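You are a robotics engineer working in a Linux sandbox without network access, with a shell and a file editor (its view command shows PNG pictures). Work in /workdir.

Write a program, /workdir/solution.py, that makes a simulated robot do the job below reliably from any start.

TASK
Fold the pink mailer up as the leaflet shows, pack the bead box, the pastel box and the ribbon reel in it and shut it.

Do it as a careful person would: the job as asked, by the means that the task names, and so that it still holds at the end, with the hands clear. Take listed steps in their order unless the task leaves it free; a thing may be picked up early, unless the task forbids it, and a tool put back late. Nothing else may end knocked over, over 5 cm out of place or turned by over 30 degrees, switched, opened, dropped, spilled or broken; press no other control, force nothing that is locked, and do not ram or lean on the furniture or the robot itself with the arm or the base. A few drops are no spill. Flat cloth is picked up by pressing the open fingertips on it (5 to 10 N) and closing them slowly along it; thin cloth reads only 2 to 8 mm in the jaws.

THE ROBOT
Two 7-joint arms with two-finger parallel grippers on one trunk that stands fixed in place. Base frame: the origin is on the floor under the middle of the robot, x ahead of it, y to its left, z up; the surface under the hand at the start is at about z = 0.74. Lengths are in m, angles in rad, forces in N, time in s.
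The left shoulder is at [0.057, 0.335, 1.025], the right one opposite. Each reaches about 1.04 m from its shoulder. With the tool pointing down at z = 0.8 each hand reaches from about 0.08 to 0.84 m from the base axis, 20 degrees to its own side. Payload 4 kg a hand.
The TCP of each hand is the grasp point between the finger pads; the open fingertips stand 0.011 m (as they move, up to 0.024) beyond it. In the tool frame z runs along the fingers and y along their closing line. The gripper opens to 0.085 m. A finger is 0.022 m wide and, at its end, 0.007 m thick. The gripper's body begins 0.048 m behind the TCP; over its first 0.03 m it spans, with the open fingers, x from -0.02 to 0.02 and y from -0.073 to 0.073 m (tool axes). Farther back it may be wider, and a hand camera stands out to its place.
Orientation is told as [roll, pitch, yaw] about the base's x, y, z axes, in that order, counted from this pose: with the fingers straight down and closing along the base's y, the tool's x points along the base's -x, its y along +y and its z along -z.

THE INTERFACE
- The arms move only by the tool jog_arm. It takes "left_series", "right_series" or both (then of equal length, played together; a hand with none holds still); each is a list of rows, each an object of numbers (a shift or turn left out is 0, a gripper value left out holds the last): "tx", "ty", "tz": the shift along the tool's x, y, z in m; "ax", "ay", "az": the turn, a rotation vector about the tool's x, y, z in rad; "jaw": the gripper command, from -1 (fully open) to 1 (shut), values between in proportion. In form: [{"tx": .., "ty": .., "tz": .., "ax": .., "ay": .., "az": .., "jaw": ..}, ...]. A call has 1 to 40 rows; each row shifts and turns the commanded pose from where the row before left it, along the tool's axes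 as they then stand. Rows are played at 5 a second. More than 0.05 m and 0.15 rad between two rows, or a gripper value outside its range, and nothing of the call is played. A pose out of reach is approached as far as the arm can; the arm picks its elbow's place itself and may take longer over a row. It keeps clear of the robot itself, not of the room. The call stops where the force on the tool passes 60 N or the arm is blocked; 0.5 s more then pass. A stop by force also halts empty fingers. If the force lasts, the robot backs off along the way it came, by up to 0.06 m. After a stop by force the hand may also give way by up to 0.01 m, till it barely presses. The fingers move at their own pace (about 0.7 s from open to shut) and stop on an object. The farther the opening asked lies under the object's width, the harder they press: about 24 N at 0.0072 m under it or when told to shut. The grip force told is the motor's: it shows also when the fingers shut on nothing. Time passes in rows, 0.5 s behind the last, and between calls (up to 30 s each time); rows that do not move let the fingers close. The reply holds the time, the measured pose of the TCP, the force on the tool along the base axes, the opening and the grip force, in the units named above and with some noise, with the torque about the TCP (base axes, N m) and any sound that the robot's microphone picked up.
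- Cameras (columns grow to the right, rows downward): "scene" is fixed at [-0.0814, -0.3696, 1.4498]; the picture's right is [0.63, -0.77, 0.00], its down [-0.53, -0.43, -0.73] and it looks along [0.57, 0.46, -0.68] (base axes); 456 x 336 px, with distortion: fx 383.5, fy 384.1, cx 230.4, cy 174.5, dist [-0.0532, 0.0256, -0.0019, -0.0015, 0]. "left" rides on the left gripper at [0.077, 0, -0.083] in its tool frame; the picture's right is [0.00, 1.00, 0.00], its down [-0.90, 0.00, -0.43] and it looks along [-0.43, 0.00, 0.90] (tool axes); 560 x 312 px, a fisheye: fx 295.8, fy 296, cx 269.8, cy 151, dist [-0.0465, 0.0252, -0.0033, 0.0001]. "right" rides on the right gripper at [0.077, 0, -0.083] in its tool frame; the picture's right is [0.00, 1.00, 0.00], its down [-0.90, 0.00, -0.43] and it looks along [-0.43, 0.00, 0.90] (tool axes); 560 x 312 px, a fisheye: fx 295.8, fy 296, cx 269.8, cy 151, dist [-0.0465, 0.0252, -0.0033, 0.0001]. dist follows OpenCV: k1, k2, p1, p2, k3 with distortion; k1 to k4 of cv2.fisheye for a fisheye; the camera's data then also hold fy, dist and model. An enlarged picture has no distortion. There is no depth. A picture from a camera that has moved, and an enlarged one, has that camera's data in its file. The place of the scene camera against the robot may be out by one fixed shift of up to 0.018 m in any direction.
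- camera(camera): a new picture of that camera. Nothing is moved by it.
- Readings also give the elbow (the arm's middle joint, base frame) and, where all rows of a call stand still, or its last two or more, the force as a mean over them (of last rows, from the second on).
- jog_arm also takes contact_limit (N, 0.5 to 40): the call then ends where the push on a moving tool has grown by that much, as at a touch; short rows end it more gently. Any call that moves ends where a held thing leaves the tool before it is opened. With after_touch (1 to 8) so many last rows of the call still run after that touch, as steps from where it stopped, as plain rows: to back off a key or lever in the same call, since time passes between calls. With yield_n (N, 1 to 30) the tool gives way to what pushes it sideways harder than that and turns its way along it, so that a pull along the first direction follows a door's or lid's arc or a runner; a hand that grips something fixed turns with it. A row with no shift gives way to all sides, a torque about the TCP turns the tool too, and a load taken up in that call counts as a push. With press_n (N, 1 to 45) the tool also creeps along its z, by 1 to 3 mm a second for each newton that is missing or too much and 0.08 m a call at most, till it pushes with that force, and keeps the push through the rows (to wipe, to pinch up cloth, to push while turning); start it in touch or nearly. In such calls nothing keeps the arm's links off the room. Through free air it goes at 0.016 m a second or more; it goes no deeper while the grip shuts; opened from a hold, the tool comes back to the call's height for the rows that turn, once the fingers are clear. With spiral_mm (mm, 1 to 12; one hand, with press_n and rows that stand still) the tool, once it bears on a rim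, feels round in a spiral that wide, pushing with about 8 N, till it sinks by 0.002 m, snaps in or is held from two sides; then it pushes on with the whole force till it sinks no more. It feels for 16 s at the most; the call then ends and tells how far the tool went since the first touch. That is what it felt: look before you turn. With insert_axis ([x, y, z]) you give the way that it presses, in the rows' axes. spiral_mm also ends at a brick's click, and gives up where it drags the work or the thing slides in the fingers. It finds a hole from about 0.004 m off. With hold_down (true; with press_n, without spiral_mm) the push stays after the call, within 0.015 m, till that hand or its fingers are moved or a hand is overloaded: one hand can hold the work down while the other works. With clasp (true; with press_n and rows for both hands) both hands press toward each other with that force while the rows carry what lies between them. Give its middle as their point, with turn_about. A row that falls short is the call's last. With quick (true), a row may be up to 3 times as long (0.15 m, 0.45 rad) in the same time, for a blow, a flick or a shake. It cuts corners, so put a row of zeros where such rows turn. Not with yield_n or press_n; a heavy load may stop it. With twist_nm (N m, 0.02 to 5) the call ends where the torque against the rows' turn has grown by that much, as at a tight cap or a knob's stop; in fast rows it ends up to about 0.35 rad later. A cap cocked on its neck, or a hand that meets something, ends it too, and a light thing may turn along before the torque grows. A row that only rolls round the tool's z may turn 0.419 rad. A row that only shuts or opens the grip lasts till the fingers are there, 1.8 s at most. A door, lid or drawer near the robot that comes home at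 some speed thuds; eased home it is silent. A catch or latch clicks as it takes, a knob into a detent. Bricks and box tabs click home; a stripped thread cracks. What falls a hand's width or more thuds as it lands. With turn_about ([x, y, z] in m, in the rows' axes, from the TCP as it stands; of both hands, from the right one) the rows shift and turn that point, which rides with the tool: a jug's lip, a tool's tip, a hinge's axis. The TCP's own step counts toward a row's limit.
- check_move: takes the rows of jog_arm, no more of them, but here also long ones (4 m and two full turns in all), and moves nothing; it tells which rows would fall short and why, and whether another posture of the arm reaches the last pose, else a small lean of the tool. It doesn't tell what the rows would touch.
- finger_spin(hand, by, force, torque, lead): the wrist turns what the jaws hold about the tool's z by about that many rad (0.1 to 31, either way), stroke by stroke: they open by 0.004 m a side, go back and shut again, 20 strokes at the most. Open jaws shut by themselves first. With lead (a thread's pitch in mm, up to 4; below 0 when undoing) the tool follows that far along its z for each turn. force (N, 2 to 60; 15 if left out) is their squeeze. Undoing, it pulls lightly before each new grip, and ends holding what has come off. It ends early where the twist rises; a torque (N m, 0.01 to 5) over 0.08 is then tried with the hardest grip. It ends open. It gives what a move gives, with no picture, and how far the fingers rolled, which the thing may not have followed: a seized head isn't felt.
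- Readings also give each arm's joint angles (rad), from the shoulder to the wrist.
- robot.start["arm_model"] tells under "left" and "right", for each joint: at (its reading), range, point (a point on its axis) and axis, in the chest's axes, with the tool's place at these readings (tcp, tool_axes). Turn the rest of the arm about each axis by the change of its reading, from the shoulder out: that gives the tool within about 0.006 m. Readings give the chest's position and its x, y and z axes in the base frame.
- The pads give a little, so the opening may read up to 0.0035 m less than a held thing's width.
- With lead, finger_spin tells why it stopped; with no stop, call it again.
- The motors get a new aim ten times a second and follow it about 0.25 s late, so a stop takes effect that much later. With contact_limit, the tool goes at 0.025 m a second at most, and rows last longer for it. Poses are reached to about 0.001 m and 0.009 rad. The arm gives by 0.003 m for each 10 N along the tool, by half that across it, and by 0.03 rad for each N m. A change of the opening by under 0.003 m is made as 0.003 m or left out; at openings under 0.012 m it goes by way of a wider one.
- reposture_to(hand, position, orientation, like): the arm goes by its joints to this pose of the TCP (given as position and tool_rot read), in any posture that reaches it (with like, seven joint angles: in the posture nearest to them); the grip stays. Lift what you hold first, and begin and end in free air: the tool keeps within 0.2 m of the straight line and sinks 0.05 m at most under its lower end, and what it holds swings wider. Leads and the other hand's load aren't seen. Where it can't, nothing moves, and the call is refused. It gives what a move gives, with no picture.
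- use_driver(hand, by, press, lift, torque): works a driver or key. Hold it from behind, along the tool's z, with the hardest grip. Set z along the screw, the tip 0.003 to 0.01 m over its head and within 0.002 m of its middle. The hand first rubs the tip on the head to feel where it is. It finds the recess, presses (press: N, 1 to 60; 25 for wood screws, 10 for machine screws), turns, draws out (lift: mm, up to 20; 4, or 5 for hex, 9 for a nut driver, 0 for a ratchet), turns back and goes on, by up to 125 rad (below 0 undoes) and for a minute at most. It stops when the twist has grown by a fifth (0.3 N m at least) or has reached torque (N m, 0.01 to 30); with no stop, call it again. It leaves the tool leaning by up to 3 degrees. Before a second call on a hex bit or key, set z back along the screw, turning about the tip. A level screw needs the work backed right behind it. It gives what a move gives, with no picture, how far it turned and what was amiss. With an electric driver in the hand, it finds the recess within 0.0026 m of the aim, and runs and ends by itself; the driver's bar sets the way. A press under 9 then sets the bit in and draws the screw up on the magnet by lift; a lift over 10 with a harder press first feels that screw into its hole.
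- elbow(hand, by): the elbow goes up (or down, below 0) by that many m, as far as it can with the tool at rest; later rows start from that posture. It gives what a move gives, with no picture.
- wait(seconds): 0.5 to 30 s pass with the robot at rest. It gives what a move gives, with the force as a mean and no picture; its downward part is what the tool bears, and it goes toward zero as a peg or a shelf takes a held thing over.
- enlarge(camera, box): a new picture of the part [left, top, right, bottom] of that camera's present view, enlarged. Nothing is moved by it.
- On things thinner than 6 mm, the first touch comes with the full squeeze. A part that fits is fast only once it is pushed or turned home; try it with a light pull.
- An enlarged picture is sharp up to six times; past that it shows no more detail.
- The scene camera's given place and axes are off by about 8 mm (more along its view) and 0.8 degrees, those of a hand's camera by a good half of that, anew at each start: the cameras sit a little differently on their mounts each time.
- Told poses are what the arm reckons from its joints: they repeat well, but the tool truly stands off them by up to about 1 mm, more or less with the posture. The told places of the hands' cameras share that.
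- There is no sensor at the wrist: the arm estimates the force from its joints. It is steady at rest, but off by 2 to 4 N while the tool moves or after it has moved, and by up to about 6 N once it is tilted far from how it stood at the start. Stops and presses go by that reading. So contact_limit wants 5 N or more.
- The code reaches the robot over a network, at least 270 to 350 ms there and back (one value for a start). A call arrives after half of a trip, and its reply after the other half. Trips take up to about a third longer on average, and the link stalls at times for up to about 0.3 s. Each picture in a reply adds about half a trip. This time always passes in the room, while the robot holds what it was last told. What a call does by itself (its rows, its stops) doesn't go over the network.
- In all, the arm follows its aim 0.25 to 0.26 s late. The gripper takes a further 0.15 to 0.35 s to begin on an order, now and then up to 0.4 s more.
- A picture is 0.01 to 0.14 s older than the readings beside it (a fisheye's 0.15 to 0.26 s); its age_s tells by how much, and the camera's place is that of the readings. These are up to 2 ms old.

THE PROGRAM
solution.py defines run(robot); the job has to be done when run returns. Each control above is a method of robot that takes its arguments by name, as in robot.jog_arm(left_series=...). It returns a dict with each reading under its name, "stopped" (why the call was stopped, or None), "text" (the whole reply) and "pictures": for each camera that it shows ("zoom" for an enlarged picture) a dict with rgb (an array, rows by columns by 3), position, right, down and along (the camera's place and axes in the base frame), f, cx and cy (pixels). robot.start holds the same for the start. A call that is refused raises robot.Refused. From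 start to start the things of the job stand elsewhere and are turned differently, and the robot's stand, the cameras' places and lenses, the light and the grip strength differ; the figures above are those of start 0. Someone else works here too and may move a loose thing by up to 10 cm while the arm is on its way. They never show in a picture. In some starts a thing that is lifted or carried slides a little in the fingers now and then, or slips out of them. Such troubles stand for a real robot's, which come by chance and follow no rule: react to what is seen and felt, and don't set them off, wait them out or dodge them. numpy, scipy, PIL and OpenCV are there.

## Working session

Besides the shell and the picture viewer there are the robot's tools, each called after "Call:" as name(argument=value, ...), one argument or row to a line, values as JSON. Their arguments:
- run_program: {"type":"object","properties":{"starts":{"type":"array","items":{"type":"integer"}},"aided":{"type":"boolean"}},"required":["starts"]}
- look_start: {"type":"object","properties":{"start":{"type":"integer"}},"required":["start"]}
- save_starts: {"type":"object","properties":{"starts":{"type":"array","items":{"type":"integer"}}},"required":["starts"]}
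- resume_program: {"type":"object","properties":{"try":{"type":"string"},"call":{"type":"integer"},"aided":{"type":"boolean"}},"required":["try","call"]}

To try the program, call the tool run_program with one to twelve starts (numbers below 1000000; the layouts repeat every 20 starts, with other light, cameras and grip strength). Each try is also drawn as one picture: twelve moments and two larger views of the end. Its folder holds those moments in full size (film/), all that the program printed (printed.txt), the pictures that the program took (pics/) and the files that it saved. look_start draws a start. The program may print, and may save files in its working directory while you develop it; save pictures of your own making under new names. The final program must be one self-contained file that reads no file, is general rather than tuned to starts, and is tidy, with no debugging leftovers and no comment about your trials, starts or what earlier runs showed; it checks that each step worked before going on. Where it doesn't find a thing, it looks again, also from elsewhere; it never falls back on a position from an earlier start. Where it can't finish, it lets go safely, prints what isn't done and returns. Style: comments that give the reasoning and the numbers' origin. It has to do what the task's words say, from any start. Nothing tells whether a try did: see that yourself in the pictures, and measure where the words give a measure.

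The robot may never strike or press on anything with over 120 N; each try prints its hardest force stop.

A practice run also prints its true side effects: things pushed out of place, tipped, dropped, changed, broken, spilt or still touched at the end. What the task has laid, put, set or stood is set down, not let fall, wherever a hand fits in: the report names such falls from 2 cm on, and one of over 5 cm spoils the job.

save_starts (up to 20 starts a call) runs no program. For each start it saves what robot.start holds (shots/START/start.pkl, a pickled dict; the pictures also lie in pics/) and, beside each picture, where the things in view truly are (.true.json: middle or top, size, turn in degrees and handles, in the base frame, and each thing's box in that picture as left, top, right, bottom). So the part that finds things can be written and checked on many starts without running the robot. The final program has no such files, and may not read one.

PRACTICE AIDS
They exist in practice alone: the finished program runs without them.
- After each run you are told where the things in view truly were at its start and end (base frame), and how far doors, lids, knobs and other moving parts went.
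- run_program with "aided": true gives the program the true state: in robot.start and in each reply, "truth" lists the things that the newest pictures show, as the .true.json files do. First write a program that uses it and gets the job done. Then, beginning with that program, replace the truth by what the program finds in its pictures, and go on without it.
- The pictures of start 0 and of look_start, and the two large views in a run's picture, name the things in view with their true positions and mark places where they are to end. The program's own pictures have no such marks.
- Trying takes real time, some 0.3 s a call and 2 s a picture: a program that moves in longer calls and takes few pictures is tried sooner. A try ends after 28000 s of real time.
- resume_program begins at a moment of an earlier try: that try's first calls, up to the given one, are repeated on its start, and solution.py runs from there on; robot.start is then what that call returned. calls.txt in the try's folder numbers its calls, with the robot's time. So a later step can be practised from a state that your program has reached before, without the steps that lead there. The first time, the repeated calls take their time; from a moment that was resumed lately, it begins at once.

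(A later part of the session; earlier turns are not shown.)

Call:
run_program(
  starts=[321,325,327,328,333,334,338,339,356,351,344,349],
  aided=true,
)

```text
start 321: the program ran to its end; ended at 1057 s after 484 calls; force stops 0; side effects: none; picture: runs/050_start321/film.png
truly, at the start (base frame, m): pink mailer middle [0.341, 0.018, 0.741], turned -92.0 degrees; bead box middle [0.488, -0.244, 0.749], turned -156.0 degrees; pink mailer inside top [0.345, 0.018, 0.743], turned -92.0 degrees; pastel box middle [0.445, 0.274, 0.748], turned -97.0 degrees; ribbon reel middle [0.58, -0.181, 0.749], turned 131.0 degrees; pink mailer left lid wing middle [0.524, 0.118, 0.741], turned to 0.0 degrees (shut 90.0, open 0.0); pink mailer left back ear middle [0.434, 0.132, 0.741], turned to 0.0 degrees (shut 90.0, open 0.0); pink mailer lid middle [0.521, 0.013, 0.741], turned to -0.0 degrees (shut 90.0, open 0.0); pink mailer left wall top middle [0.346, 0.178, 0.741], turned to 0.0 degrees (shut 90.0, open 0.0); pink mailer left outer wall middle [0.345, 0.143, 0.741], turned to -0.0 degrees (shut 90.0, open 0.0); pink mailer back wall middle [0.432, 0.015, 0.741], turned to -0.0 degrees (shut 90.0, open 0.0); pink mailer left inner wall middle [0.347, 0.212, 0.741], turned to 0.0 degrees (shut 90.0, open 0.0); pink mailer tuck flap middle [0.606, 0.011, 0.741], turned to -0.0 degrees (shut 90.0, open 0.0); pink mailer right lid wing middle [0.519, -0.092, 0.741], turned to 0.0 degrees (shut 90.0, open 0.0); pink mailer right back ear middle [0.427, -0.101, 0.741], turned to 0.0 degrees (shut 90.0, open 0.0); pink mailer right inner wall middle [0.336, -0.176, 0.741], turned to 0.0 degrees (shut 90.0, open 0.0)
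truly, at the end (base frame, m): pink mailer right wall top middle [0.469, -0.075, 0.805], turned to 87.5 degrees (shut 90.0, open 0.0); pink mailer left wall top middle [0.472, 0.106, 0.804], turned to 92.8 degrees (shut 90.0, open 0.0); pink mailer right outer wall middle [0.469, -0.078, 0.773], turned to 89.6 degrees (shut 90.0, open 0.0); pink mailer left outer wall middle [0.472, 0.109, 0.773], turned to 89.6 degrees (shut 90.0, open 0.0); pink mailer left front ear middle [0.439, 0.106, 0.772], turned to 89.5 degrees (shut 90.0, open 0.0); pink mailer right inner wall middle [0.469, -0.071, 0.774], turned to 91.9 degrees (shut 90.0, open 0.0); pink mailer right lid wing middle [0.47, -0.064, 0.779], turned to 95.4 degrees (shut 90.0, open 0.0); pink mailer left inner wall middle [0.472, 0.102, 0.773], turned to 86.6 degrees (shut 90.0, open 0.0); pink mailer lid middle [0.471, 0.016, 0.802], turned to 91.1 degrees (shut 90.0, open 0.0); pink mailer front wall middle [0.411, 0.017, 0.773], turned to 89.2 degrees (shut 90.0, open 0.0); pink mailer tuck flap middle [0.414, 0.017, 0.772], turned to 88.5 degrees (shut 90.0, open 0.0); pink mailer back wall middle [0.529, 0.015, 0.773], turned to 91.1 degrees (shut 90.0, open 0.0); owl wing middle [0.538, -0.465, 0.745], turned -76.0 degrees; owl beak middle [0.646, -0.481, 0.745], turned -55.0 degrees; owl belly middle [0.498, -0.565, 0.745], turned -114.0 degrees; mailer leaflet middle [0.827, 0.044, 0.873], turned -89.0 degrees
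truly, parts that move: pink mailer left lid wing turns from 90 (shut) to 0 (open) degrees: 0 at the start, 0 to 159.5 on the way, 93.8 at the end; pink mailer left back ear turns from 90 (shut) to 0 (open) degrees: 0 at the start, -41.6 to 156.8 on the way, 89.5 at the end; pink mailer lid turns from 90 (shut) to 0 (open) degrees: -0 at the start, -3.3 to 91.1 on the way, 91.1 at the end; pink mailer left wall top turns from 90 (shut) to 0 (open) degrees: 0 at the start, 0 to 99.5 on the way, 92.8 at the end; pink mailer left outer wall turns from 90 (shut) to 0 (open) degrees: -0 at the start, -0 to 90.4 on the way, 89.6 at the end; pink mailer back wall turns from 90 (shut) to 0 (open) degrees: -0 at the start, -0 to 151.7 on the way, 91.1 at the end; pink mailer left inner wall turns from 90 (shut) to 0 (open) degrees: 0 at the start, 0 to 109.6 on the way, 86.6 at the end; pink mailer tuck flap turns from 90 (shut) to 0 (open) degrees: -0 at the start, -0.9 to 107.6 on the way, 88.5 at the end
The mailer is folded, packed and shut.

start 325: the program ran to its end; ended at 775 s after 357 calls; force stops 0; side effects: none; picture: runs/050_start325/film.png
truly, at the start (base frame, m): pink mailer middle [0.408, -0.083, 0.741], turned -93.0 degrees; bead box middle [0.591, -0.332, 0.749], turned -98.0 degrees; pink mailer inside top [0.412, -0.083, 0.743], turned -93.0 degrees; pastel box middle [0.553, 0.197, 0.748], turned -132.0 degrees; ribbon reel middle [0.49, -0.357, 0.749], turned 153.0 degrees; pink mailer left back ear middle [0.503, 0.028, 0.741], turned to 0.0 degrees (shut 90.0, open 0.0); pink mailer left lid wing middle [0.594, 0.012, 0.741], turned to 0.0 degrees (shut 90.0, open 0.0); pink mailer left inner wall middle [0.419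, 0.111, 0.741], turned to 0.0 degrees (shut 90.0, open 0.0); pink mailer left wall top middle [0.417, 0.077, 0.741], turned to 0.0 degrees (shut 90.0, open 0.0); pink mailer left outer wall middle [0.415, 0.042, 0.741], turned to -0.0 degrees (shut 90.0, open 0.0); owl wing middle [0.538, -0.615, 0.745], turned -76.0 degrees; owl beak middle [0.646, -0.631, 0.745], turned -55.0 degrees; pink mailer back wall middle [0.498, -0.088, 0.741], turned to -0.0 degrees (shut 90.0, open 0.0); pink mailer lid middle [0.587, -0.093, 0.741], turned to -0.0 degrees (shut 90.0, open 0.0); pink mailer left front ear middle [0.325, 0.039, 0.741], turned to -0.0 degrees (shut 90.0, open 0.0); pink mailer tuck flap middle [0.672, -0.098, 0.741], turned to -0.0 degrees (shut 90.0, open 0.0)
truly, at the end (base frame, m): pink mailer right wall top middle [0.459, -0.137, 0.804], turned to 92.3 degrees (shut 90.0, open 0.0); pink mailer left wall top middle [0.461, 0.044, 0.804], turned to 92.8 degrees (shut 90.0, open 0.0); pink mailer right outer wall middle [0.459, -0.14, 0.773], turned to 89.6 degrees (shut 90.0, open 0.0); pink mailer left outer wall middle [0.461, 0.047, 0.773], turned to 89.6 degrees (shut 90.0, open 0.0); pink mailer left front ear middle [0.427, 0.044, 0.772], turned to 89.5 degrees (shut 90.0, open 0.0); pink mailer right inner wall middle [0.459, -0.133, 0.773], turned to 87.0 degrees (shut 90.0, open 0.0); pink mailer right lid wing middle [0.459, -0.125, 0.779], turned to 97.7 degrees (shut 90.0, open 0.0); pink mailer left inner wall middle [0.461, 0.04, 0.773], turned to 86.6 degrees (shut 90.0, open 0.0); pink mailer lid middle [0.46, -0.046, 0.802], turned to 91.2 degrees (shut 90.0, open 0.0); pink mailer front wall middle [0.4, -0.046, 0.773], turned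 to 89.2 degrees (shut 90.0, open 0.0); pink mailer tuck flap middle [0.403, -0.046, 0.772], turned to 88.4 degrees (shut 90.0, open 0.0); pink mailer back wall middle [0.518, -0.047, 0.773], turned to 91.1 degrees (shut 90.0, open 0.0); owl wing middle [0.538, -0.615, 0.745], turned -76.0 degrees; teal t-shirt middle [0.484, 0.561, 0.763], its own corners (two of the hem, then the upper outer ends) [[0.403, 0.519, 0.742], [0.486, 0.481, 0.755], [0.56, 0.491, 0.751], [0.423, 0.65, 0.741]], the middle of its top edge [0.595, 0.558, 0.754], 24% lying open
truly, parts that move: pink mailer left back ear turns from 90 (shut) to 0 (open) degrees: 0 at the start, -38.9 to 156.3 on the way, 89.5 at the end; pink mailer left lid wing turns from 90 (shut) to 0 (open) degrees: 0 at the start, 0 to 161.8 on the way, 95.4 at the end; pink mailer left inner wall turns from 90 (shut) to 0 (open) degrees: 0 at the start, 0 to 109.5 on the way, 86.6 at the end; pink mailer left wall top turns from 90 (shut) to 0 (open) degrees: 0 at the start, 0 to 99.2 on the way, 92.8 at the end; pink mailer left outer wall turns from 90 (shut) to 0 (open) degrees: -0 at the start, -0 to 90.4 on the way, 89.6 at the end; pink mailer back wall turns from 90 (shut) to 0 (open) degrees: -0 at the start, -0 to 151 on the way, 91.1 at the end; pink mailer lid turns from 90 (shut) to 0 (open) degrees: -0 at the start, -3.8 to 91.2 on the way, 91.2 at the end; pink mailer left front ear turns from 90 (shut) to 0 (open) degrees: -0 at the start, -7.5 to 165.7 on the way, 89.5 at the end
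The mailer is folded, packed and shut.

start 327: the program ran to its end; ended at 761 s after 366 calls; force stops 0; side effects: none; picture: runs/050_start327/film.png
truly, at the start (base frame, m): pink mailer middle [0.489, 0.045, 0.741], turned -100.0 degrees; bead box middle [0.467, -0.297, 0.749], turned 166.0 degrees; pink mailer inside top [0.493, 0.044, 0.743], turned -100.0 degrees; pastel box middle [0.671, 0.197, 0.748], turned -154.0 degrees; ribbon reel middle [0.592, -0.24, 0.749], turned 47.0 degrees; pink mailer left wall top middle [0.516, 0.202, 0.741], turned to 0.0 degrees (shut 90.0, open 0.0); pink mailer left outer wall middle [0.51, 0.168, 0.741], turned to -0.0 degrees (shut 90.0, open 0.0); pink mailer left inner wall middle [0.522, 0.236, 0.741], turned to 0.0 degrees (shut 90.0, open 0.0); pink mailer left front ear middle [0.421, 0.174, 0.741], turned to -0.0 degrees (shut 90.0, open 0.0); pink mailer left back ear middle [0.596, 0.144, 0.741], turned to 0.0 degrees (shut 90.0, open 0.0); pink mailer front wall middle [0.4, 0.06, 0.741], turned to 0.0 degrees (shut 90.0, open 0.0); pink mailer back wall middle [0.578, 0.03, 0.741], turned to -0.0 degrees (shut 90.0, open 0.0); pink mailer right inner wall middle [0.456, -0.147, 0.741], turned to 0.0 degrees (shut 90.0, open 0.0); pink mailer left lid wing middle [0.684, 0.118, 0.741], turned to 0.0 degrees (shut 90.0, open 0.0); pink mailer right wall top middle [0.462, -0.113, 0.741], turned to 0.0 degrees (shut 90.0, open 0.0); pink mailer right outer wall middle [0.468, -0.078, 0.741], turned to -0.0 degrees (shut 90.0, open 0.0)
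truly, at the end (base frame, m): pink mailer right wall top middle [0.478, -0.086, 0.805], turned to 85.8 degrees (shut 90.0, open 0.0); pink mailer left wall top middle [0.481, 0.094, 0.805], turned to 87.8 degrees (shut 90.0, open 0.0); pink mailer right outer wall middle [0.478, -0.09, 0.773], turned to 89.6 degrees (shut 90.0, open 0.0); pink mailer left outer wall middle [0.481, 0.098, 0.773], turned to 89.6 degrees (shut 90.0, open 0.0); pink mailer left front ear middle [0.448, 0.095, 0.772], turned to 89.5 degrees (shut 90.0, open 0.0); pink mailer right inner wall middle [0.479, -0.082, 0.774], turned to 93.5 degrees (shut 90.0, open 0.0); pink mailer right lid wing middle [0.479, -0.076, 0.779], turned to 94.8 degrees (shut 90.0, open 0.0); pink mailer left lid wing middle [0.481, 0.084, 0.779], turned to 94.6 degrees (shut 90.0, open 0.0); pink mailer left inner wall middle [0.481, 0.09, 0.774], turned to 91.5 degrees (shut 90.0, open 0.0); pink mailer lid middle [0.48, 0.004, 0.803], turned to 90.7 degrees (shut 90.0, open 0.0); pink mailer tuck flap middle [0.423, 0.005, 0.773], turned to 88.9 degrees (shut 90.0, open 0.0); pink mailer front wall middle [0.42, 0.005, 0.773], turned to 89.3 degrees (shut 90.0, open 0.0); pink mailer back wall middle [0.538, 0.003, 0.773], turned to 91.1 degrees (shut 90.0, open 0.0); owl wing middle [0.638, -0.515, 0.745], turned -76.0 degrees
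truly, parts that move: pink mailer left wall top turns from 90 (shut) to 0 (open) degrees: 0 at the start, 0 to 99.6 on the way, 87.8 at the end; pink mailer left outer wall turns from 90 (shut) to 0 (open) degrees: -0 at the start, -0 to 90.4 on the way, 89.6 at the end; pink mailer left inner wall turns from 90 (shut) to 0 (open) degrees: 0 at the start, 0 to 109.9 on the way, 91.5 at the end; pink mailer left front ear turns from 90 (shut) to 0 (open) degrees: -0 at the start, -7.7 to 163.4 on the way, 89.5 at the end; pink mailer left back ear turns from 90 (shut) to 0 (open) degrees: 0 at the start, -30.2 to 158.3 on the way, 89.5 at the end; pink mailer front wall turns from 90 (shut) to 0 (open) degrees: 0 at the start, 0 to 138.6 on the way, 89.3 at the end; pink mailer back wall turns from 90 (shut) to 0 (open) degrees: -0 at the start, -0 to 148.8 on the way, 91.1 at the end; pink mailer right inner wall turns from 90 (shut) to 0 (open) degrees: 0 at the start, 0 to 110 on the way, 93.5 at the end
Trouble with the front wall: the bead box is not square between the fingers.
The mailer is folded, packed and shut.

start 328: the program ran to its end; ended at 753 s after 354 calls; force stops 0; side effects: none; picture: runs/050_start328/film.png
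truly, at the start (base frame, m): pink mailer middle [0.481, -0.072, 0.741], turned -60.0 degrees; bead box middle [0.507, -0.364, 0.749], turned 115.0 degrees; pink mailer inside top [0.484, -0.07, 0.743], turned -60.0 degrees; pastel box middle [0.692, 0.231, 0.748], turned -44.0 degrees; ribbon reel middle [0.629, -0.36, 0.749], turned -29.0 degrees; pink mailer left lid wing middle [0.585, 0.109, 0.741], turned to 0.0 degrees (shut 90.0, open 0.0); pink mailer left back ear middle [0.501, 0.073, 0.741], turned to 0.0 degrees (shut 90.0, open 0.0); pink mailer left wall top middle [0.401, 0.067, 0.741], turned to 0.0 degrees (shut 90.0, open 0.0); pink mailer left inner wall middle [0.384, 0.096, 0.741], turned to 0.0 degrees (shut 90.0, open 0.0); pink mailer left outer wall middle [0.419, 0.036, 0.741], turned to -0.0 degrees (shut 90.0, open 0.0); pink mailer lid middle [0.637, 0.017, 0.741], turned to -0.0 degrees (shut 90.0, open 0.0); pink mailer back wall middle [0.56, -0.027, 0.741], turned to -0.0 degrees (shut 90.0, open 0.0); pink mailer tuck flap middle [0.711, 0.059, 0.741], turned to -0.0 degrees (shut 90.0, open 0.0); pink mailer left front ear middle [0.346, -0.016, 0.741], turned to -0.0 degrees (shut 90.0, open 0.0); pink mailer right inner wall middle [0.577, -0.241, 0.741], turned to 0.0 degrees (shut 90.0, open 0.0); pink mailer right front ear middle [0.461, -0.217, 0.741], turned to -0.0 degrees (shut 90.0, open 0.0)
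truly, at the end (base frame, m): pink mailer left wall top middle [0.481, 0.082, 0.805], turned to 84.7 degrees (shut 90.0, open 0.0); pink mailer right wall top middle [0.478, -0.099, 0.805], turned to 87.0 degrees (shut 90.0, open 0.0); pink mailer left outer wall middle [0.481, 0.085, 0.773], turned to 89.6 degrees (shut 90.0, open 0.0); pink mailer right outer wall middle [0.478, -0.102, 0.773], turned to 89.6 degrees (shut 90.0, open 0.0); pink mailer left front ear middle [0.448, 0.082, 0.772], turned to 89.5 degrees (shut 90.0, open 0.0); pink mailer left inner wall middle [0.481, 0.078, 0.774], turned to 94.6 degrees (shut 90.0, open 0.0); pink mailer right inner wall middle [0.478, -0.095, 0.774], turned to 92.3 degrees (shut 90.0, open 0.0); pink mailer right lid wing middle [0.478, -0.088, 0.779], turned to 95.5 degrees (shut 90.0, open 0.0); pink mailer lid middle [0.48, -0.009, 0.802], turned to 91.0 degrees (shut 90.0, open 0.0); pink mailer front wall middle [0.42, -0.007, 0.773], turned to 89.2 degrees (shut 90.0, open 0.0); pink mailer tuck flap middle [0.423, -0.008, 0.772], turned to 88.6 degrees (shut 90.0, open 0.0); pink mailer back wall middle [0.538, -0.01, 0.773], turned to 91.2 degrees (shut 90.0, open 0.0); teal t-shirt middle [0.534, 0.561, 0.763], its own corners (two of the hem, then the upper outer ends) [[0.453, 0.519, 0.742], [0.536, 0.481, 0.755], [0.61, 0.491, 0.751], [0.473, 0.65, 0.741]], the middle of its top edge [0.645, 0.558, 0.754], 24% lying open; mailer leaflet middle [0.878, -0.172, 0.873], turned -91.0 degrees
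truly, parts that move: pink mailer left lid wing turns from 90 (shut) to 0 (open) degrees: 0 at the start, 0 to 163.3 on the way, 96.2 at the end; pink mailer left back ear turns from 90 (shut) to 0 (open) degrees: 0 at the start, -37.2 to 158.1 on the way, 89.5 at the end; pink mailer left wall top turns from 90 (shut) to 0 (open) degrees: 0 at the start, 0 to 99.6 on the way, 84.7 at the end; pink mailer left inner wall turns from 90 (shut) to 0 (open) degrees: 0 at the start, 0 to 110.3 on the way, 94.6 at the end; pink mailer left outer wall turns from 90 (shut) to 0 (open) degrees: -0 at the start, -0 to 90.4 on the way, 89.6 at the end; pink mailer lid turns from 90 (shut) to 0 (open) degrees: -0 at the start, -3.9 to 91 on the way, 91 at the end; pink mailer back wall turns from 90 (shut) to 0 (open) degrees: -0 at the start, -0 to 150.6 on the way, 91.2 at the end; pink mailer tuck flap turns from 90 (shut) to 0 (open) degrees: -0 at the start, -0.2 to 109 on the way, 88.6 at the end
The mailer is folded, packed and shut.

start 333: the program ran to its end; ended at 851 s after 390 calls; force stops 0; side effects: none; picture: runs/050_start333/film.png
truly, at the start (base frame, m): pink mailer middle [0.444, 0.067, 0.741], turned -69.0 degrees; bead box middle [0.329, -0.151, 0.749], turned -99.0 degrees; pink mailer inside top [0.448, 0.068, 0.743], turned -69.0 degrees; pastel box middle [0.459, 0.401, 0.748], turned -64.0 degrees; ribbon reel middle [0.422, -0.186, 0.749], turned 74.0 degrees; pink mailer right inner wall middle [0.515, -0.114, 0.741], turned to 0.0 degrees (shut 90.0, open 0.0); pink mailer right wall top middle [0.503, -0.082, 0.741], turned to 0.0 degrees (shut 90.0, open 0.0); pink mailer left back ear middle [0.485, 0.208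, 0.741], turned to 0.0 degrees (shut 90.0, open 0.0); pink mailer left lid wing middle [0.573, 0.231, 0.741], turned to 0.0 degrees (shut 90.0, open 0.0); pink mailer right outer wall middle [0.49, -0.049, 0.741], turned to -0.0 degrees (shut 90.0, open 0.0); pink mailer left outer wall middle [0.398, 0.183, 0.741], turned to -0.0 degrees (shut 90.0, open 0.0); pink mailer right front ear middle [0.404, -0.074, 0.741], turned to -0.0 degrees (shut 90.0, open 0.0); pink mailer left wall top middle [0.386, 0.216, 0.741], turned to 0.0 degrees (shut 90.0, open 0.0); pink mailer left inner wall middle [0.373, 0.248, 0.741], turned to 0.0 degrees (shut 90.0, open 0.0); pink mailer back wall middle [0.528, 0.1, 0.741], turned to -0.0 degrees (shut 90.0, open 0.0); pink mailer lid middle [0.611, 0.133, 0.741], turned to -0.0 degrees (shut 90.0, open 0.0)
truly, at the end (base frame, m): pink mailer right wall top middle [0.457, -0.08, 0.805], turned to 87.5 degrees (shut 90.0, open 0.0); pink mailer left wall top middle [0.456, 0.1, 0.804], turned to 94.0 degrees (shut 90.0, open 0.0); pink mailer right outer wall middle [0.457, -0.084, 0.773], turned to 89.6 degrees (shut 90.0, open 0.0); pink mailer left outer wall middle [0.456, 0.103, 0.773], turned to 89.6 degrees (shut 90.0, open 0.0); pink mailer left front ear middle [0.423, 0.1, 0.772], turned to 89.5 degrees (shut 90.0, open 0.0); pink mailer right inner wall middle [0.457, -0.077, 0.774], turned to 91.8 degrees (shut 90.0, open 0.0); pink mailer right lid wing middle [0.457, -0.07, 0.779], turned to 96.6 degrees (shut 90.0, open 0.0); pink mailer left inner wall middle [0.456, 0.096, 0.773], turned to 85.4 degrees (shut 90.0, open 0.0); pink mailer lid middle [0.457, 0.01, 0.802], turned to 91.1 degrees (shut 90.0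, open 0.0); pink mailer front wall middle [0.397, 0.01, 0.773], turned to 89.3 degrees (shut 90.0, open 0.0); pink mailer tuck flap middle [0.4, 0.01, 0.772], turned to 88.5 degrees (shut 90.0, open 0.0); pink mailer back wall middle [0.515, 0.01, 0.773], turned to 91.1 degrees (shut 90.0, open 0.0); owl wing middle [0.538, -0.465, 0.745], turned -76.0 degrees; owl beak middle [0.646, -0.481, 0.745], turned -55.0 degrees; mailer leaflet middle [0.837, 0.07, 0.873], turned -90.0 degrees
truly, parts that move: pink mailer right inner wall turns from 90 (shut) to 0 (open) degrees: 0 at the start, 0 to 109.8 on the way, 91.8 at the end; pink mailer right wall top turns from 90 (shut) to 0 (open) degrees: 0 at the start, 0 to 99 on the way, 87.5 at the end; pink mailer left back ear turns from 90 (shut) to 0 (open) degrees: 0 at the start, -37.6 to 158.4 on the way, 89.5 at the end; pink mailer left lid wing turns from 90 (shut) to 0 (open) degrees: 0 at the start, 0 to 162.9 on the way, 96 at the end; pink mailer right outer wall turns from 90 (shut) to 0 (open) degrees: -0 at the start, -0.1 to 90.4 on the way, 89.6 at the end; pink mailer left outer wall turns from 90 (shut) to 0 (open) degrees: -0 at the start, -0 to 90.4 on the way, 89.6 at the end; pink mailer right front ear turns from 90 (shut) to 0 (open) degrees: -0 at the start, -7.6 to 163.4 on the way, 89.5 at the end; pink mailer left wall top turns from 90 (shut) to 0 (open) degrees: 0 at the start, 0 to 99.5 on the way, 94 at the end
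The mailer is folded, packed and shut.

start 334: the program ran to its end; ended at 989 s after 473 calls; force stops 0; side effects: none; picture: runs/050_start334/film.png
truly, at the start (base frame, m): pink mailer middle [0.405, -0.157, 0.741], turned -76.0 degrees; bead box middle [0.663, -0.385, 0.749], turned -127.0 degrees; pink mailer inside top [0.409, -0.156, 0.743], turned -76.0 degrees; pastel box middle [0.498, 0.228, 0.748], turned 158.0 degrees; ribbon reel middle [0.369, -0.419, 0.749], turned -154.0 degrees; pink mailer left wall top middle [0.367, -0.002, 0.741], turned to 0.0 degrees (shut 90.0, open 0.0); pink mailer left outer wall middle [0.375, -0.036, 0.741], turned to -0.0 degrees (shut 90.0, open 0.0); pink mailer left inner wall middle [0.358, 0.031, 0.741], turned to 0.0 degrees (shut 90.0, open 0.0); pink mailer left back ear middle [0.464, -0.023, 0.741], turned to 0.0 degrees (shut 90.0, open 0.0); pink mailer left front ear middle [0.29, -0.066, 0.741], turned to -0.0 degrees (shut 90.0, open 0.0); pink mailer back wall middle [0.493, -0.136, 0.741], turned to -0.0 degrees (shut 90.0, open 0.0); pink mailer front wall middle [0.317, -0.179, 0.741], turned to 0.0 degrees (shut 90.0, open 0.0); pink mailer left lid wing middle [0.555, -0.012, 0.741], turned to 0.0 degrees (shut 90.0, open 0.0); pink mailer lid middle [0.579, -0.115, 0.741], turned to -0.0 degrees (shut 90.0, open 0.0); pink mailer right inner wall middle [0.451, -0.346, 0.741], turned to 0.0 degrees (shut 90.0, open 0.0); pink mailer right outer wall middle [0.434, -0.279, 0.741], turned to -0.0 degrees (shut 90.0, open 0.0)
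truly, at the end (base frame, m): pink mailer left wall top middle [0.457, 0.097, 0.804], turned to 92.9 degrees (shut 90.0, open 0.0); pink mailer right wall top middle [0.461, -0.083, 0.805], turned to 86.3 degrees (shut 90.0, open 0.0); pink mailer left outer wall middle [0.457, 0.101, 0.773], turned to 89.6 degrees (shut 90.0, open 0.0); pink mailer right outer wall middle [0.461, -0.086, 0.773], turned to 89.6 degrees (shut 90.0, open 0.0); pink mailer left front ear middle [0.424, 0.097, 0.772], turned to 89.5 degrees (shut 90.0, open 0.0); pink mailer right inner wall middle [0.46, -0.079, 0.774], turned to 93.0 degrees (shut 90.0, open 0.0); pink mailer left inner wall middle [0.457, 0.094, 0.773], turned to 86.4 degrees (shut 90.0, open 0.0); pink mailer right lid wing middle [0.461, -0.073, 0.779], turned to 94.5 degrees (shut 90.0, open 0.0); pink mailer lid middle [0.459, 0.007, 0.802], turned to 90.9 degrees (shut 90.0, open 0.0); pink mailer tuck flap middle [0.402, 0.006, 0.772], turned to 88.7 degrees (shut 90.0, open 0.0); pink mailer front wall middle [0.399, 0.006, 0.773], turned to 89.2 degrees (shut 90.0, open 0.0); pink mailer back wall middle [0.517, 0.008, 0.773], turned to 91.1 degrees (shut 90.0, open 0.0); teal t-shirt middle [0.484, 0.561, 0.763], its own corners (two of the hem, then the upper outer ends) [[0.403, 0.519, 0.742], [0.486, 0.481, 0.755], [0.56, 0.491, 0.751], [0.423, 0.65, 0.741]], the middle of its top edge [0.595, 0.558, 0.754], 24% lying open; mailer leaflet middle [0.829, -0.066, 0.873], turned -92.0 degrees
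truly, parts that move: pink mailer left wall top turns from 90 (shut) to 0 (open) degrees: 0 at the start, 0 to 99.7 on the way, 92.9 at the end; pink mailer left outer wall turns from 90 (shut) to 0 (open) degrees: -0 at the start, -0 to 90.4 on the way, 89.6 at the end; pink mailer left inner wall turns from 90 (shut) to 0 (open) degrees: 0 at the start, 0 to 109.6 on the way, 86.4 at the end; pink mailer left back ear turns from 90 (shut) to 0 (open) degrees: 0 at the start, -35.5 to 157.8 on the way, 89.5 at the end; pink mailer left front ear turns from 90 (shut) to 0 (open) degrees: -0 at the start, -7.1 to 163.3 on the way, 89.5 at the end; pink mailer back wall turns from 90 (shut) to 0 (open) degrees: -0 at the start, -0 to 150.2 on the way, 91.1 at the end; pink mailer front wall turns from 90 (shut) to 0 (open) degrees: 0 at the start, 0 to 138.3 on the way, 89.2 at the end; pink mailer left lid wing turns from 90 (shut) to 0 (open) degrees: 0 at the start, 0 to 161.1 on the way, 94.8 at the end
Trouble with the front wall: the left hand has lost its hold.
Trouble with packing the ribbon reel: the right hand has lost its hold.
The mailer is folded, packed and shut.

start 338: the program ran to its end; ended at 799 s after 371 calls; force stops 0; side effects: none; picture: runs/050_start338/film.png
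truly, at the start (base frame, m): pink mailer middle [0.485, 0.052, 0.741], turned -63.0 degrees; bead box middle [0.585, -0.259, 0.749], turned 125.0 degrees; pink mailer inside top [0.489, 0.054, 0.743], turned -63.0 degrees; pastel box middle [0.711, 0.324, 0.748], turned -129.0 degrees; ribbon reel middle [0.721, -0.139, 0.749], turned -65.0 degrees; pink mailer right inner wall middle [0.574, -0.12, 0.741], turned to 0.0 degrees (shut 90.0, open 0.0); pink mailer right front ear middle [0.459, -0.092, 0.741], turned to -0.0 degrees (shut 90.0, open 0.0); pink mailer right wall top middle [0.559, -0.09, 0.741], turned to 0.0 degrees (shut 90.0, open 0.0); pink mailer right outer wall middle [0.543, -0.059, 0.741], turned to -0.0 degrees (shut 90.0, open 0.0); pink mailer left back ear middle [0.511, 0.197, 0.741], turned to 0.0 degrees (shut 90.0, open 0.0); pink mailer left inner wall middle [0.396, 0.225, 0.741], turned to 0.0 degrees (shut 90.0, open 0.0); pink mailer left wall top middle [0.412, 0.194, 0.741], turned to 0.0 degrees (shut 90.0, open 0.0); pink mailer left outer wall middle [0.428, 0.163, 0.741], turned to -0.0 degrees (shut 90.0, open 0.0); pink mailer left lid wing middle [0.597, 0.229, 0.741], turned to 0.0 degrees (shut 90.0, open 0.0); pink mailer right back ear middle [0.618, -0.01, 0.741], turned to 0.0 degrees (shut 90.0, open 0.0); pink mailer front wall middle [0.405, 0.011, 0.741], turned to 0.0 degrees (shut 90.0, open 0.0)
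truly, at the end (base frame, m): pink mailer left wall top middle [0.49, 0.09, 0.805], turned to 87.5 degrees (shut 90.0, open 0.0); pink mailer right wall top middle [0.482, -0.09, 0.804], turned to 91.1 degrees (shut 90.0, open 0.0); pink mailer left front ear middle [0.456, 0.092, 0.772], turned to 89.5 degrees (shut 90.0, open 0.0); pink mailer right outer wall middle [0.482, -0.093, 0.773], turned to 89.6 degrees (shut 90.0, open 0.0); pink mailer left outer wall middle [0.49, 0.094, 0.773], turned to 89.6 degrees (shut 90.0, open 0.0); pink mailer left lid wing middle [0.49, 0.08, 0.779], turned to 93.8 degrees (shut 90.0, open 0.0); pink mailer left inner wall middle [0.489, 0.086, 0.774], turned to 91.9 degrees (shut 90.0, open 0.0); pink mailer right inner wall middle [0.482, -0.086, 0.773], turned to 88.3 degrees (shut 90.0, open 0.0); pink mailer right lid wing middle [0.483, -0.079, 0.779], turned to 96.7 degrees (shut 90.0, open 0.0); pink mailer lid middle [0.486, 0.0, 0.802], turned to 91.1 degrees (shut 90.0, open 0.0); pink mailer front wall middle [0.426, 0.003, 0.773], turned to 89.2 degrees (shut 90.0, open 0.0); pink mailer tuck flap middle [0.429, 0.002, 0.772], turned to 88.5 degrees (shut 90.0, open 0.0); pink mailer back wall middle [0.544, -0.002, 0.773], turned to 91.1 degrees (shut 90.0, open 0.0); owl wing middle [0.588, -0.465, 0.745], turned -76.0 degrees; owl beak middle [0.696, -0.481, 0.745], turned -55.0 degrees; owl belly middle [0.548, -0.565, 0.745], turned -114.0 degrees
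truly, parts that move: pink mailer right inner wall turns from 90 (shut) to 0 (open) degrees: 0 at the start, 0 to 109.5 on the way, 88.3 at the end; pink mailer right front ear turns from 90 (shut) to 0 (open) degrees: -0 at the start, -5.3 to 161.3 on the way, 89.5 at the end; pink mailer right wall top turns from 90 (shut) to 0 (open) degrees: 0 at the start, 0 to 98.6 on the way, 91.1 at the end; pink mailer right outer wall turns from 90 (shut) to 0 (open) degrees: -0 at the start, -0.1 to 90.4 on the way, 89.6 at the end; pink mailer left back ear turns from 90 (shut) to 0 (open) degrees: 0 at the start, -32.7 to 157.2 on the way, 89.5 at the end; pink mailer left inner wall turns from 90 (shut) to 0 (open) degrees: 0 at the start, 0 to 110.4 on the way, 91.9 at the end; pink mailer left wall top turns from 90 (shut) to 0 (open) degrees: 0 at the start, 0 to 99.7 on the way, 87.5 at the end; pink mailer left outer wall turns from 90 (shut) to 0 (open) degrees: -0 at the start, -0 to 90.4 on the way, 89.6 at the end
The mailer is folded, packed and shut.

start 339: the program ran to its end; ended at 806 s after 373 calls; force stops 0; side effects: none; picture: runs/050_start339/film.png
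truly, at the start (base frame, m): pink mailer middle [0.339, 0.018, 0.741], turned -99.0 degrees; bead box middle [0.622, -0.233, 0.749], turned 69.0 degrees; pink mailer inside top [0.343, 0.017, 0.743], turned -99.0 degrees; pastel box middle [0.629, 0.24, 0.748], turned 63.0 degrees; ribbon reel middle [0.487, -0.266, 0.749], turned 142.0 degrees; pink mailer right lid wing middle [0.5, -0.116, 0.741], turned to 0.0 degrees (shut 90.0, open 0.0); pink mailer right back ear middle [0.408, -0.112, 0.741], turned to 0.0 degrees (shut 90.0, open 0.0); pink mailer left back ear middle [0.446, 0.117, 0.741], turned to 0.0 degrees (shut 90.0, open 0.0); pink mailer right inner wall middle [0.307, -0.174, 0.741], turned to 0.0 degrees (shut 90.0, open 0.0); pink mailer left outer wall middle [0.36, 0.141, 0.741], turned to -0.0 degrees (shut 90.0, open 0.0); pink mailer right wall top middle [0.313, -0.14, 0.741], turned to 0.0 degrees (shut 90.0, open 0.0); pink mailer left lid wing middle [0.534, 0.092, 0.741], turned to 0.0 degrees (shut 90.0, open 0.0); pink mailer left wall top middle [0.366, 0.175, 0.741], turned to 0.0 degrees (shut 90.0, open 0.0); pink mailer back wall middle [0.429, 0.003, 0.741], turned to -0.0 degrees (shut 90.0, open 0.0); pink mailer left inner wall middle [0.371, 0.209, 0.741], turned to 0.0 degrees (shut 90.0, open 0.0); owl wing middle [0.488, -0.515, 0.745], turned -76.0 degrees
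truly, at the end (base frame, m): pink mailer right wall top middle [0.464, -0.055, 0.805], turned to 87.8 degrees (shut 90.0, open 0.0); pink mailer left wall top middle [0.465, 0.125, 0.804], turned to 91.7 degrees (shut 90.0, open 0.0); pink mailer right outer wall middle [0.464, -0.058, 0.773], turned to 89.6 degrees (shut 90.0, open 0.0); pink mailer left outer wall middle [0.465, 0.129, 0.773], turned to 89.6 degrees (shut 90.0, open 0.0); pink mailer left front ear middle [0.431, 0.125, 0.772], turned to 89.5 degrees (shut 90.0, open 0.0); pink mailer right inner wall middle [0.464, -0.051, 0.774], turned to 91.6 degrees (shut 90.0, open 0.0); pink mailer right lid wing middle [0.464, -0.044, 0.779], turned to 96.3 degrees (shut 90.0, open 0.0); pink mailer left inner wall middle [0.465, 0.122, 0.773], turned to 87.6 degrees (shut 90.0, open 0.0); pink mailer lid middle [0.464, 0.035, 0.802], turned to 91.2 degrees (shut 90.0, open 0.0); pink mailer front wall middle [0.405, 0.035, 0.773], turned to 89.2 degrees (shut 90.0, open 0.0); pink mailer tuck flap middle [0.408, 0.035, 0.772], turned to 88.4 degrees (shut 90.0, open 0.0); pink mailer back wall middle [0.522, 0.035, 0.773], turned to 91.1 degrees (shut 90.0, open 0.0); mailer leaflet middle [0.778, 0.01, 0.873], turned -91.0 degrees; owl beak middle [0.596, -0.531, 0.745], turned -55.0 degrees; teal t-shirt middle [0.433, 0.661, 0.763], its own corners (two of the hem, then the upper outer ends) [[0.353, 0.619, 0.742], [0.436, 0.581, 0.755], [0.51, 0.591, 0.751], [0.373, 0.75, 0.741]], the middle of its top edge [0.545, 0.658, 0.754], 24% lying open
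truly, parts that move: pink mailer right lid wing turns from 90 (shut) to 0 (open) degrees: 0 at the start, 0 to 163.7 on the way, 96.3 at the end; pink mailer right back ear turns from 90 (shut) to 0 (open) degrees: 0 at the start, -48.1 to 158.6 on the way, 89.5 at the end; pink mailer left back ear turns from 90 (shut) to 0 (open) degrees: 0 at the start, -48.1 to 158.5 on the way, 89.5 at the end; pink mailer right inner wall turns from 90 (shut) to 0 (open) degrees: 0 at the start, 0 to 110.1 on the way, 91.6 at the end; pink mailer left outer wall turns from 90 (shut) to 0 (open) degrees: -0 at the start, -0 to 90.4 on the way, 89.6 at the end; pink mailer right wall top turns from 90 (shut) to 0 (open) degrees: 0 at the start, 0 to 99.3 on the way, 87.8 at the end; pink mailer left lid wing turns from 90 (shut) to 0 (open) degrees: 0 at the start, 0 to 163.7 on the way, 96 at the end; pink mailer left wall top turns from 90 (shut) to 0 (open) degrees: 0 at the start, 0 to 99.7 on the way, 91.7 at the end
Trouble with packing the pastel box: a finger came down on something.
The mailer is folded, packed and shut.

start 356: the program ran to its end; ended at 756 s after 363 calls; force stops 0; side effects: none; picture: runs/050_start356/film.png
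truly, at the start (base frame, m): pink mailer middle [0.429, -0.05, 0.741], turned -101.0 degrees; bead box middle [0.489, -0.344, 0.749], turned 156.0 degrees; pink mailer inside top [0.433, -0.05, 0.743], turned -101.0 degrees; pastel box middle [0.634, 0.151, 0.748], turned -162.0 degrees; ribbon reel middle [0.647, -0.283, 0.749], turned 119.0 degrees; pink mailer left front ear middle [0.364, 0.081, 0.741], turned to -0.0 degrees (shut 90.0, open 0.0); pink mailer front wall middle [0.341, -0.033, 0.741], turned to 0.0 degrees (shut 90.0, open 0.0); pink mailer left outer wall middle [0.453, 0.073, 0.741], turned to -0.0 degrees (shut 90.0, open 0.0); pink mailer left wall top middle [0.459, 0.107, 0.741], turned to 0.0 degrees (shut 90.0, open 0.0); pink mailer left inner wall middle [0.466, 0.141, 0.741], turned to 0.0 degrees (shut 90.0, open 0.0); pink mailer left back ear middle [0.539, 0.048, 0.741], turned to 0.0 degrees (shut 90.0, open 0.0); pink mailer back wall middle [0.519, -0.067, 0.741], turned to -0.0 degrees (shut 90.0, open 0.0); pink mailer right inner wall middle [0.393, -0.24, 0.741], turned to 0.0 degrees (shut 90.0, open 0.0); pink mailer right front ear middle [0.32, -0.147, 0.741], turned to -0.0 degrees (shut 90.0, open 0.0); pink mailer right wall top middle [0.4, -0.207, 0.741], turned to 0.0 degrees (shut 90.0, open 0.0); pink mailer right back ear middle [0.495, -0.18, 0.741], turned to 0.0 degrees (shut 90.0, open 0.0)
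truly, at the end (base frame, m): pink mailer left wall top middle [0.466, 0.068, 0.804], turned to 92.7 degrees (shut 90.0, open 0.0); pink mailer right wall top middle [0.463, -0.113, 0.805], turned to 85.5 degrees (shut 90.0, open 0.0); pink mailer left outer wall middle [0.466, 0.071, 0.773], turned to 89.6 degrees (shut 90.0, open 0.0); pink mailer left front ear middle [0.433, 0.068, 0.772], turned to 89.5 degrees (shut 90.0, open 0.0); pink mailer right outer wall middle [0.463, -0.116, 0.773], turned to 89.6 degrees (shut 90.0, open 0.0); pink mailer left inner wall middle [0.466, 0.064, 0.773], turned to 86.7 degrees (shut 90.0, open 0.0); pink mailer right inner wall middle [0.463, -0.109, 0.774], turned to 93.8 degrees (shut 90.0, open 0.0); pink mailer right lid wing middle [0.464, -0.102, 0.779], turned to 95.6 degrees (shut 90.0, open 0.0); pink mailer lid middle [0.465, -0.022, 0.802], turned to 91.2 degrees (shut 90.0, open 0.0); pink mailer front wall middle [0.405, -0.022, 0.773], turned to 89.2 degrees (shut 90.0, open 0.0); pink mailer tuck flap middle [0.408, -0.022, 0.772], turned to 88.4 degrees (shut 90.0, open 0.0); pink mailer back wall middle [0.523, -0.023, 0.773], turned to 91.1 degrees (shut 90.0, open 0.0); owl wing middle [0.538, -0.565, 0.745], turned -76.0 degrees; owl beak middle [0.646, -0.581, 0.745], turned -55.0 degrees; teal t-shirt middle [0.484, 0.611, 0.763], its own corners (two of the hem, then the upper outer ends) [[0.403, 0.569, 0.742], [0.486, 0.531, 0.755], [0.56, 0.541, 0.751], [0.423, 0.7, 0.741]], the middle of its top edge [0.595, 0.608, 0.754], 24% lying open; mailer leaflet middle [0.832, -0.042, 0.873], turned -90.0 degrees
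truly, parts that move: pink mailer left front ear turns from 90 (shut) to 0 (open) degrees: -0 at the start, -8.5 to 165 on the way, 89.5 at the end; pink mailer front wall turns from 90 (shut) to 0 (open) degrees: 0 at the start, 0 to 138.9 on the way, 89.2 at the end; pink mailer left outer wall turns from 90 (shut) to 0 (open) degrees: -0 at the start, -0 to 90.4 on the way, 89.6 at the end; pink mailer left wall top turns from 90 (shut) to 0 (open) degrees: 0 at the start, 0 to 99.7 on the way, 92.7 at the end; pink mailer left inner wall turns from 90 (shut) to 0 (open) degrees: 0 at the start, 0 to 107.5 on the way, 86.7 at the end; pink mailer left back ear turns from 90 (shut) to 0 (open) degrees: 0 at the start, -37 to 157.4 on the way, 89.5 at the end; pink mailer back wall turns from 90 (shut) to 0 (open) degrees: -0 at the start, -0 to 150.6 on the way, 91.1 at the end; pink mailer right inner wall turns from 90 (shut) to 0 (open) degrees: 0 at the start, 0 to 109.5 on the way, 93.8 at the end
The mailer is folded, packed and shut.

start 351: the program ran to its end; ended at 786 s after 379 calls; force stops 0; side effects: none; picture: runs/050_start351/film.png
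truly, at the start (base frame, m): pink mailer middle [0.406, 0.041, 0.741], turned -82.0 degrees; bead box middle [0.427, -0.313, 0.749], turned 42.0 degrees; pink mailer inside top [0.41, 0.041, 0.743], turned -82.0 degrees; pastel box middle [0.556, 0.334, 0.748], turned -3.0 degrees; ribbon reel middle [0.589, -0.267, 0.749], turned 51.0 degrees; pink mailer left back ear middle [0.479, 0.168, 0.741], turned to 0.0 degrees (shut 90.0, open 0.0); pink mailer right inner wall middle [0.431, -0.152, 0.741], turned to 0.0 degrees (shut 90.0, open 0.0); pink mailer left lid wing middle [0.57, 0.169, 0.741], turned to 0.0 degrees (shut 90.0, open 0.0); pink mailer right wall top middle [0.427, -0.118, 0.741], turned to 0.0 degrees (shut 90.0, open 0.0); pink mailer left inner wall middle [0.38, 0.233, 0.741], turned to 0.0 degrees (shut 90.0, open 0.0); pink mailer left wall top middle [0.385, 0.199, 0.741], turned to 0.0 degrees (shut 90.0, open 0.0); pink mailer left outer wall middle [0.389, 0.165, 0.741], turned to -0.0 degrees (shut 90.0, open 0.0); pink mailer right outer wall middle [0.422, -0.083, 0.741], turned to -0.0 degrees (shut 90.0, open 0.0); pink mailer right front ear middle [0.332, -0.086, 0.741], turned to -0.0 degrees (shut 90.0, open 0.0); pink mailer right back ear middle [0.509, -0.063, 0.741], turned to 0.0 degrees (shut 90.0, open 0.0); pink mailer back wall middle [0.495, 0.053, 0.741], turned to -0.0 degrees (shut 90.0, open 0.0)
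truly, at the end (base frame, m): pink mailer right wall top middle [0.46, -0.083, 0.805], turned to 86.1 degrees (shut 90.0, open 0.0); pink mailer left wall top middle [0.459, 0.097, 0.805], turned to 88.3 degrees (shut 90.0, open 0.0); pink mailer right outer wall middle [0.46, -0.087, 0.773], turned to 89.6 degrees (shut 90.0, open 0.0); pink mailer left outer wall middle [0.459, 0.1, 0.773], turned to 89.6 degrees (shut 90.0, open 0.0); pink mailer left front ear middle [0.426, 0.097, 0.772], turned to 89.5 degrees (shut 90.0, open 0.0); pink mailer right inner wall middle [0.46, -0.08, 0.774], turned to 93.2 degrees (shut 90.0, open 0.0); pink mailer right lid wing middle [0.461, -0.073, 0.779], turned to 94.9 degrees (shut 90.0, open 0.0); pink mailer left inner wall middle [0.459, 0.093, 0.774], turned to 91.0 degrees (shut 90.0, open 0.0); pink mailer lid middle [0.46, 0.007, 0.802], turned to 91.1 degrees (shut 90.0, open 0.0); pink mailer front wall middle [0.4, 0.006, 0.773], turned to 89.2 degrees (shut 90.0, open 0.0); pink mailer tuck flap middle [0.403, 0.006, 0.772], turned to 88.5 degrees (shut 90.0, open 0.0); pink mailer back wall middle [0.518, 0.007, 0.773], turned to 91.2 degrees (shut 90.0, open 0.0); owl wing middle [0.538, -0.515, 0.745], turned -76.0 degrees; owl beak middle [0.646, -0.531, 0.745], turned -55.0 degrees; mailer leaflet middle [0.824, -0.04, 0.873], turned -93.0 degrees; owl belly middle [0.498, -0.615, 0.745], turned -114.0 degrees
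truly, parts that move: pink mailer left back ear turns from 90 (shut) to 0 (open) degrees: 0 at the start, -32.1 to 156.8 on the way, 89.5 at the end; pink mailer right inner wall turns from 90 (shut) to 0 (open) degrees: 0 at the start, 0 to 110.2 on the way, 93.2 at the end; pink mailer left lid wing turns from 90 (shut) to 0 (open) degrees: 0 at the start, 0 to 161.3 on the way, 94.9 at the end; pink mailer right wall top turns from 90 (shut) to 0 (open) degrees: 0 at the start, 0 to 98.6 on the way, 86.1 at the end; pink mailer left inner wall turns from 90 (shut) to 0 (open) degrees: 0 at the start, 0 to 109.8 on the way, 91 at the end; pink mailer left wall top turns from 90 (shut) to 0 (open) degrees: 0 at the start, 0 to 99.6 on the way, 88.3 at the end; pink mailer left outer wall turns from 90 (shut) to 0 (open) degrees: -0 at the start, -0 to 90.4 on the way, 89.6 at the end; pink mailer right outer wall turns from 90 (shut) to 0 (open) degrees: -0 at the start, -0.1 to 90.4 on the way, 89.6 at the end
The mailer is folded, packed and shut.

start 344: the program ran to its end; ended at 766 s after 376 calls; force stops 0; side effects: none; picture: runs/050_start344/film.png
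truly, at the start (base frame, m): pink mailer middle [0.444, -0.015, 0.741], turned -67.0 degrees; bead box middle [0.739, -0.185, 0.749], turned -23.0 degrees; pink mailer inside top [0.448, -0.014, 0.743], turned -67.0 degrees; pastel box middle [0.543, 0.345, 0.748], turned -25.0 degrees; ribbon reel middle [0.619, -0.251, 0.749], turned 66.0 degrees; pink mailer right inner wall middle [0.521, -0.194, 0.741], turned to 0.0 degrees (shut 90.0, open 0.0); pink mailer right wall top middle [0.508, -0.162, 0.741], turned to 0.0 degrees (shut 90.0, open 0.0); pink mailer right front ear middle [0.408, -0.157, 0.741], turned to -0.0 degrees (shut 90.0, open 0.0); pink mailer right outer wall middle [0.494, -0.13, 0.741], turned to -0.0 degrees (shut 90.0, open 0.0); pink mailer left back ear middle [0.48, 0.127, 0.741], turned to 0.0 degrees (shut 90.0, open 0.0); pink mailer left lid wing middle [0.568, 0.153, 0.741], turned to 0.0 degrees (shut 90.0, open 0.0); pink mailer left inner wall middle [0.367, 0.163, 0.741], turned to 0.0 degrees (shut 90.0, open 0.0); pink mailer right back ear middle [0.572, -0.087, 0.741], turned to 0.0 degrees (shut 90.0, open 0.0); pink mailer left wall top middle [0.381, 0.131, 0.741], turned to 0.0 degrees (shut 90.0, open 0.0); pink mailer left outer wall middle [0.395, 0.099, 0.741], turned to -0.0 degrees (shut 90.0, open 0.0); owl wing middle [0.588, -0.465, 0.745], turned -76.0 degrees
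truly, at the end (base frame, m): pink mailer right wall top middle [0.472, -0.087, 0.804], turned to 92.1 degrees (shut 90.0, open 0.0); pink mailer left wall top middle [0.474, 0.094, 0.804], turned to 92.8 degrees (shut 90.0, open 0.0); pink mailer right outer wall middle [0.472, -0.09, 0.773], turned to 89.6 degrees (shut 90.0, open 0.0); pink mailer left outer wall middle [0.474, 0.097, 0.773], turned to 89.6 degrees (shut 90.0, open 0.0); pink mailer left front ear middle [0.44, 0.094, 0.772], turned to 89.5 degrees (shut 90.0, open 0.0); pink mailer right inner wall middle [0.472, -0.083, 0.773], turned to 87.2 degrees (shut 90.0, open 0.0); pink mailer right lid wing middle [0.473, -0.076, 0.779], turned to 97.1 degrees (shut 90.0, open 0.0); pink mailer left inner wall middle [0.474, 0.09, 0.773], turned to 86.5 degrees (shut 90.0, open 0.0); pink mailer lid middle [0.473, 0.003, 0.802], turned to 91.0 degrees (shut 90.0, open 0.0); pink mailer tuck flap middle [0.417, 0.004, 0.772], turned to 88.6 degrees (shut 90.0, open 0.0); pink mailer front wall middle [0.414, 0.004, 0.773], turned to 89.3 degrees (shut 90.0, open 0.0); pink mailer back wall middle [0.531, 0.003, 0.773], turned to 91.1 degrees (shut 90.0, open 0.0); owl wing middle [0.588, -0.465, 0.745], turned -76.0 degrees; owl belly middle [0.548, -0.565, 0.745], turned -114.0 degrees; owl beak middle [0.696, -0.481, 0.745], turned -55.0 degrees
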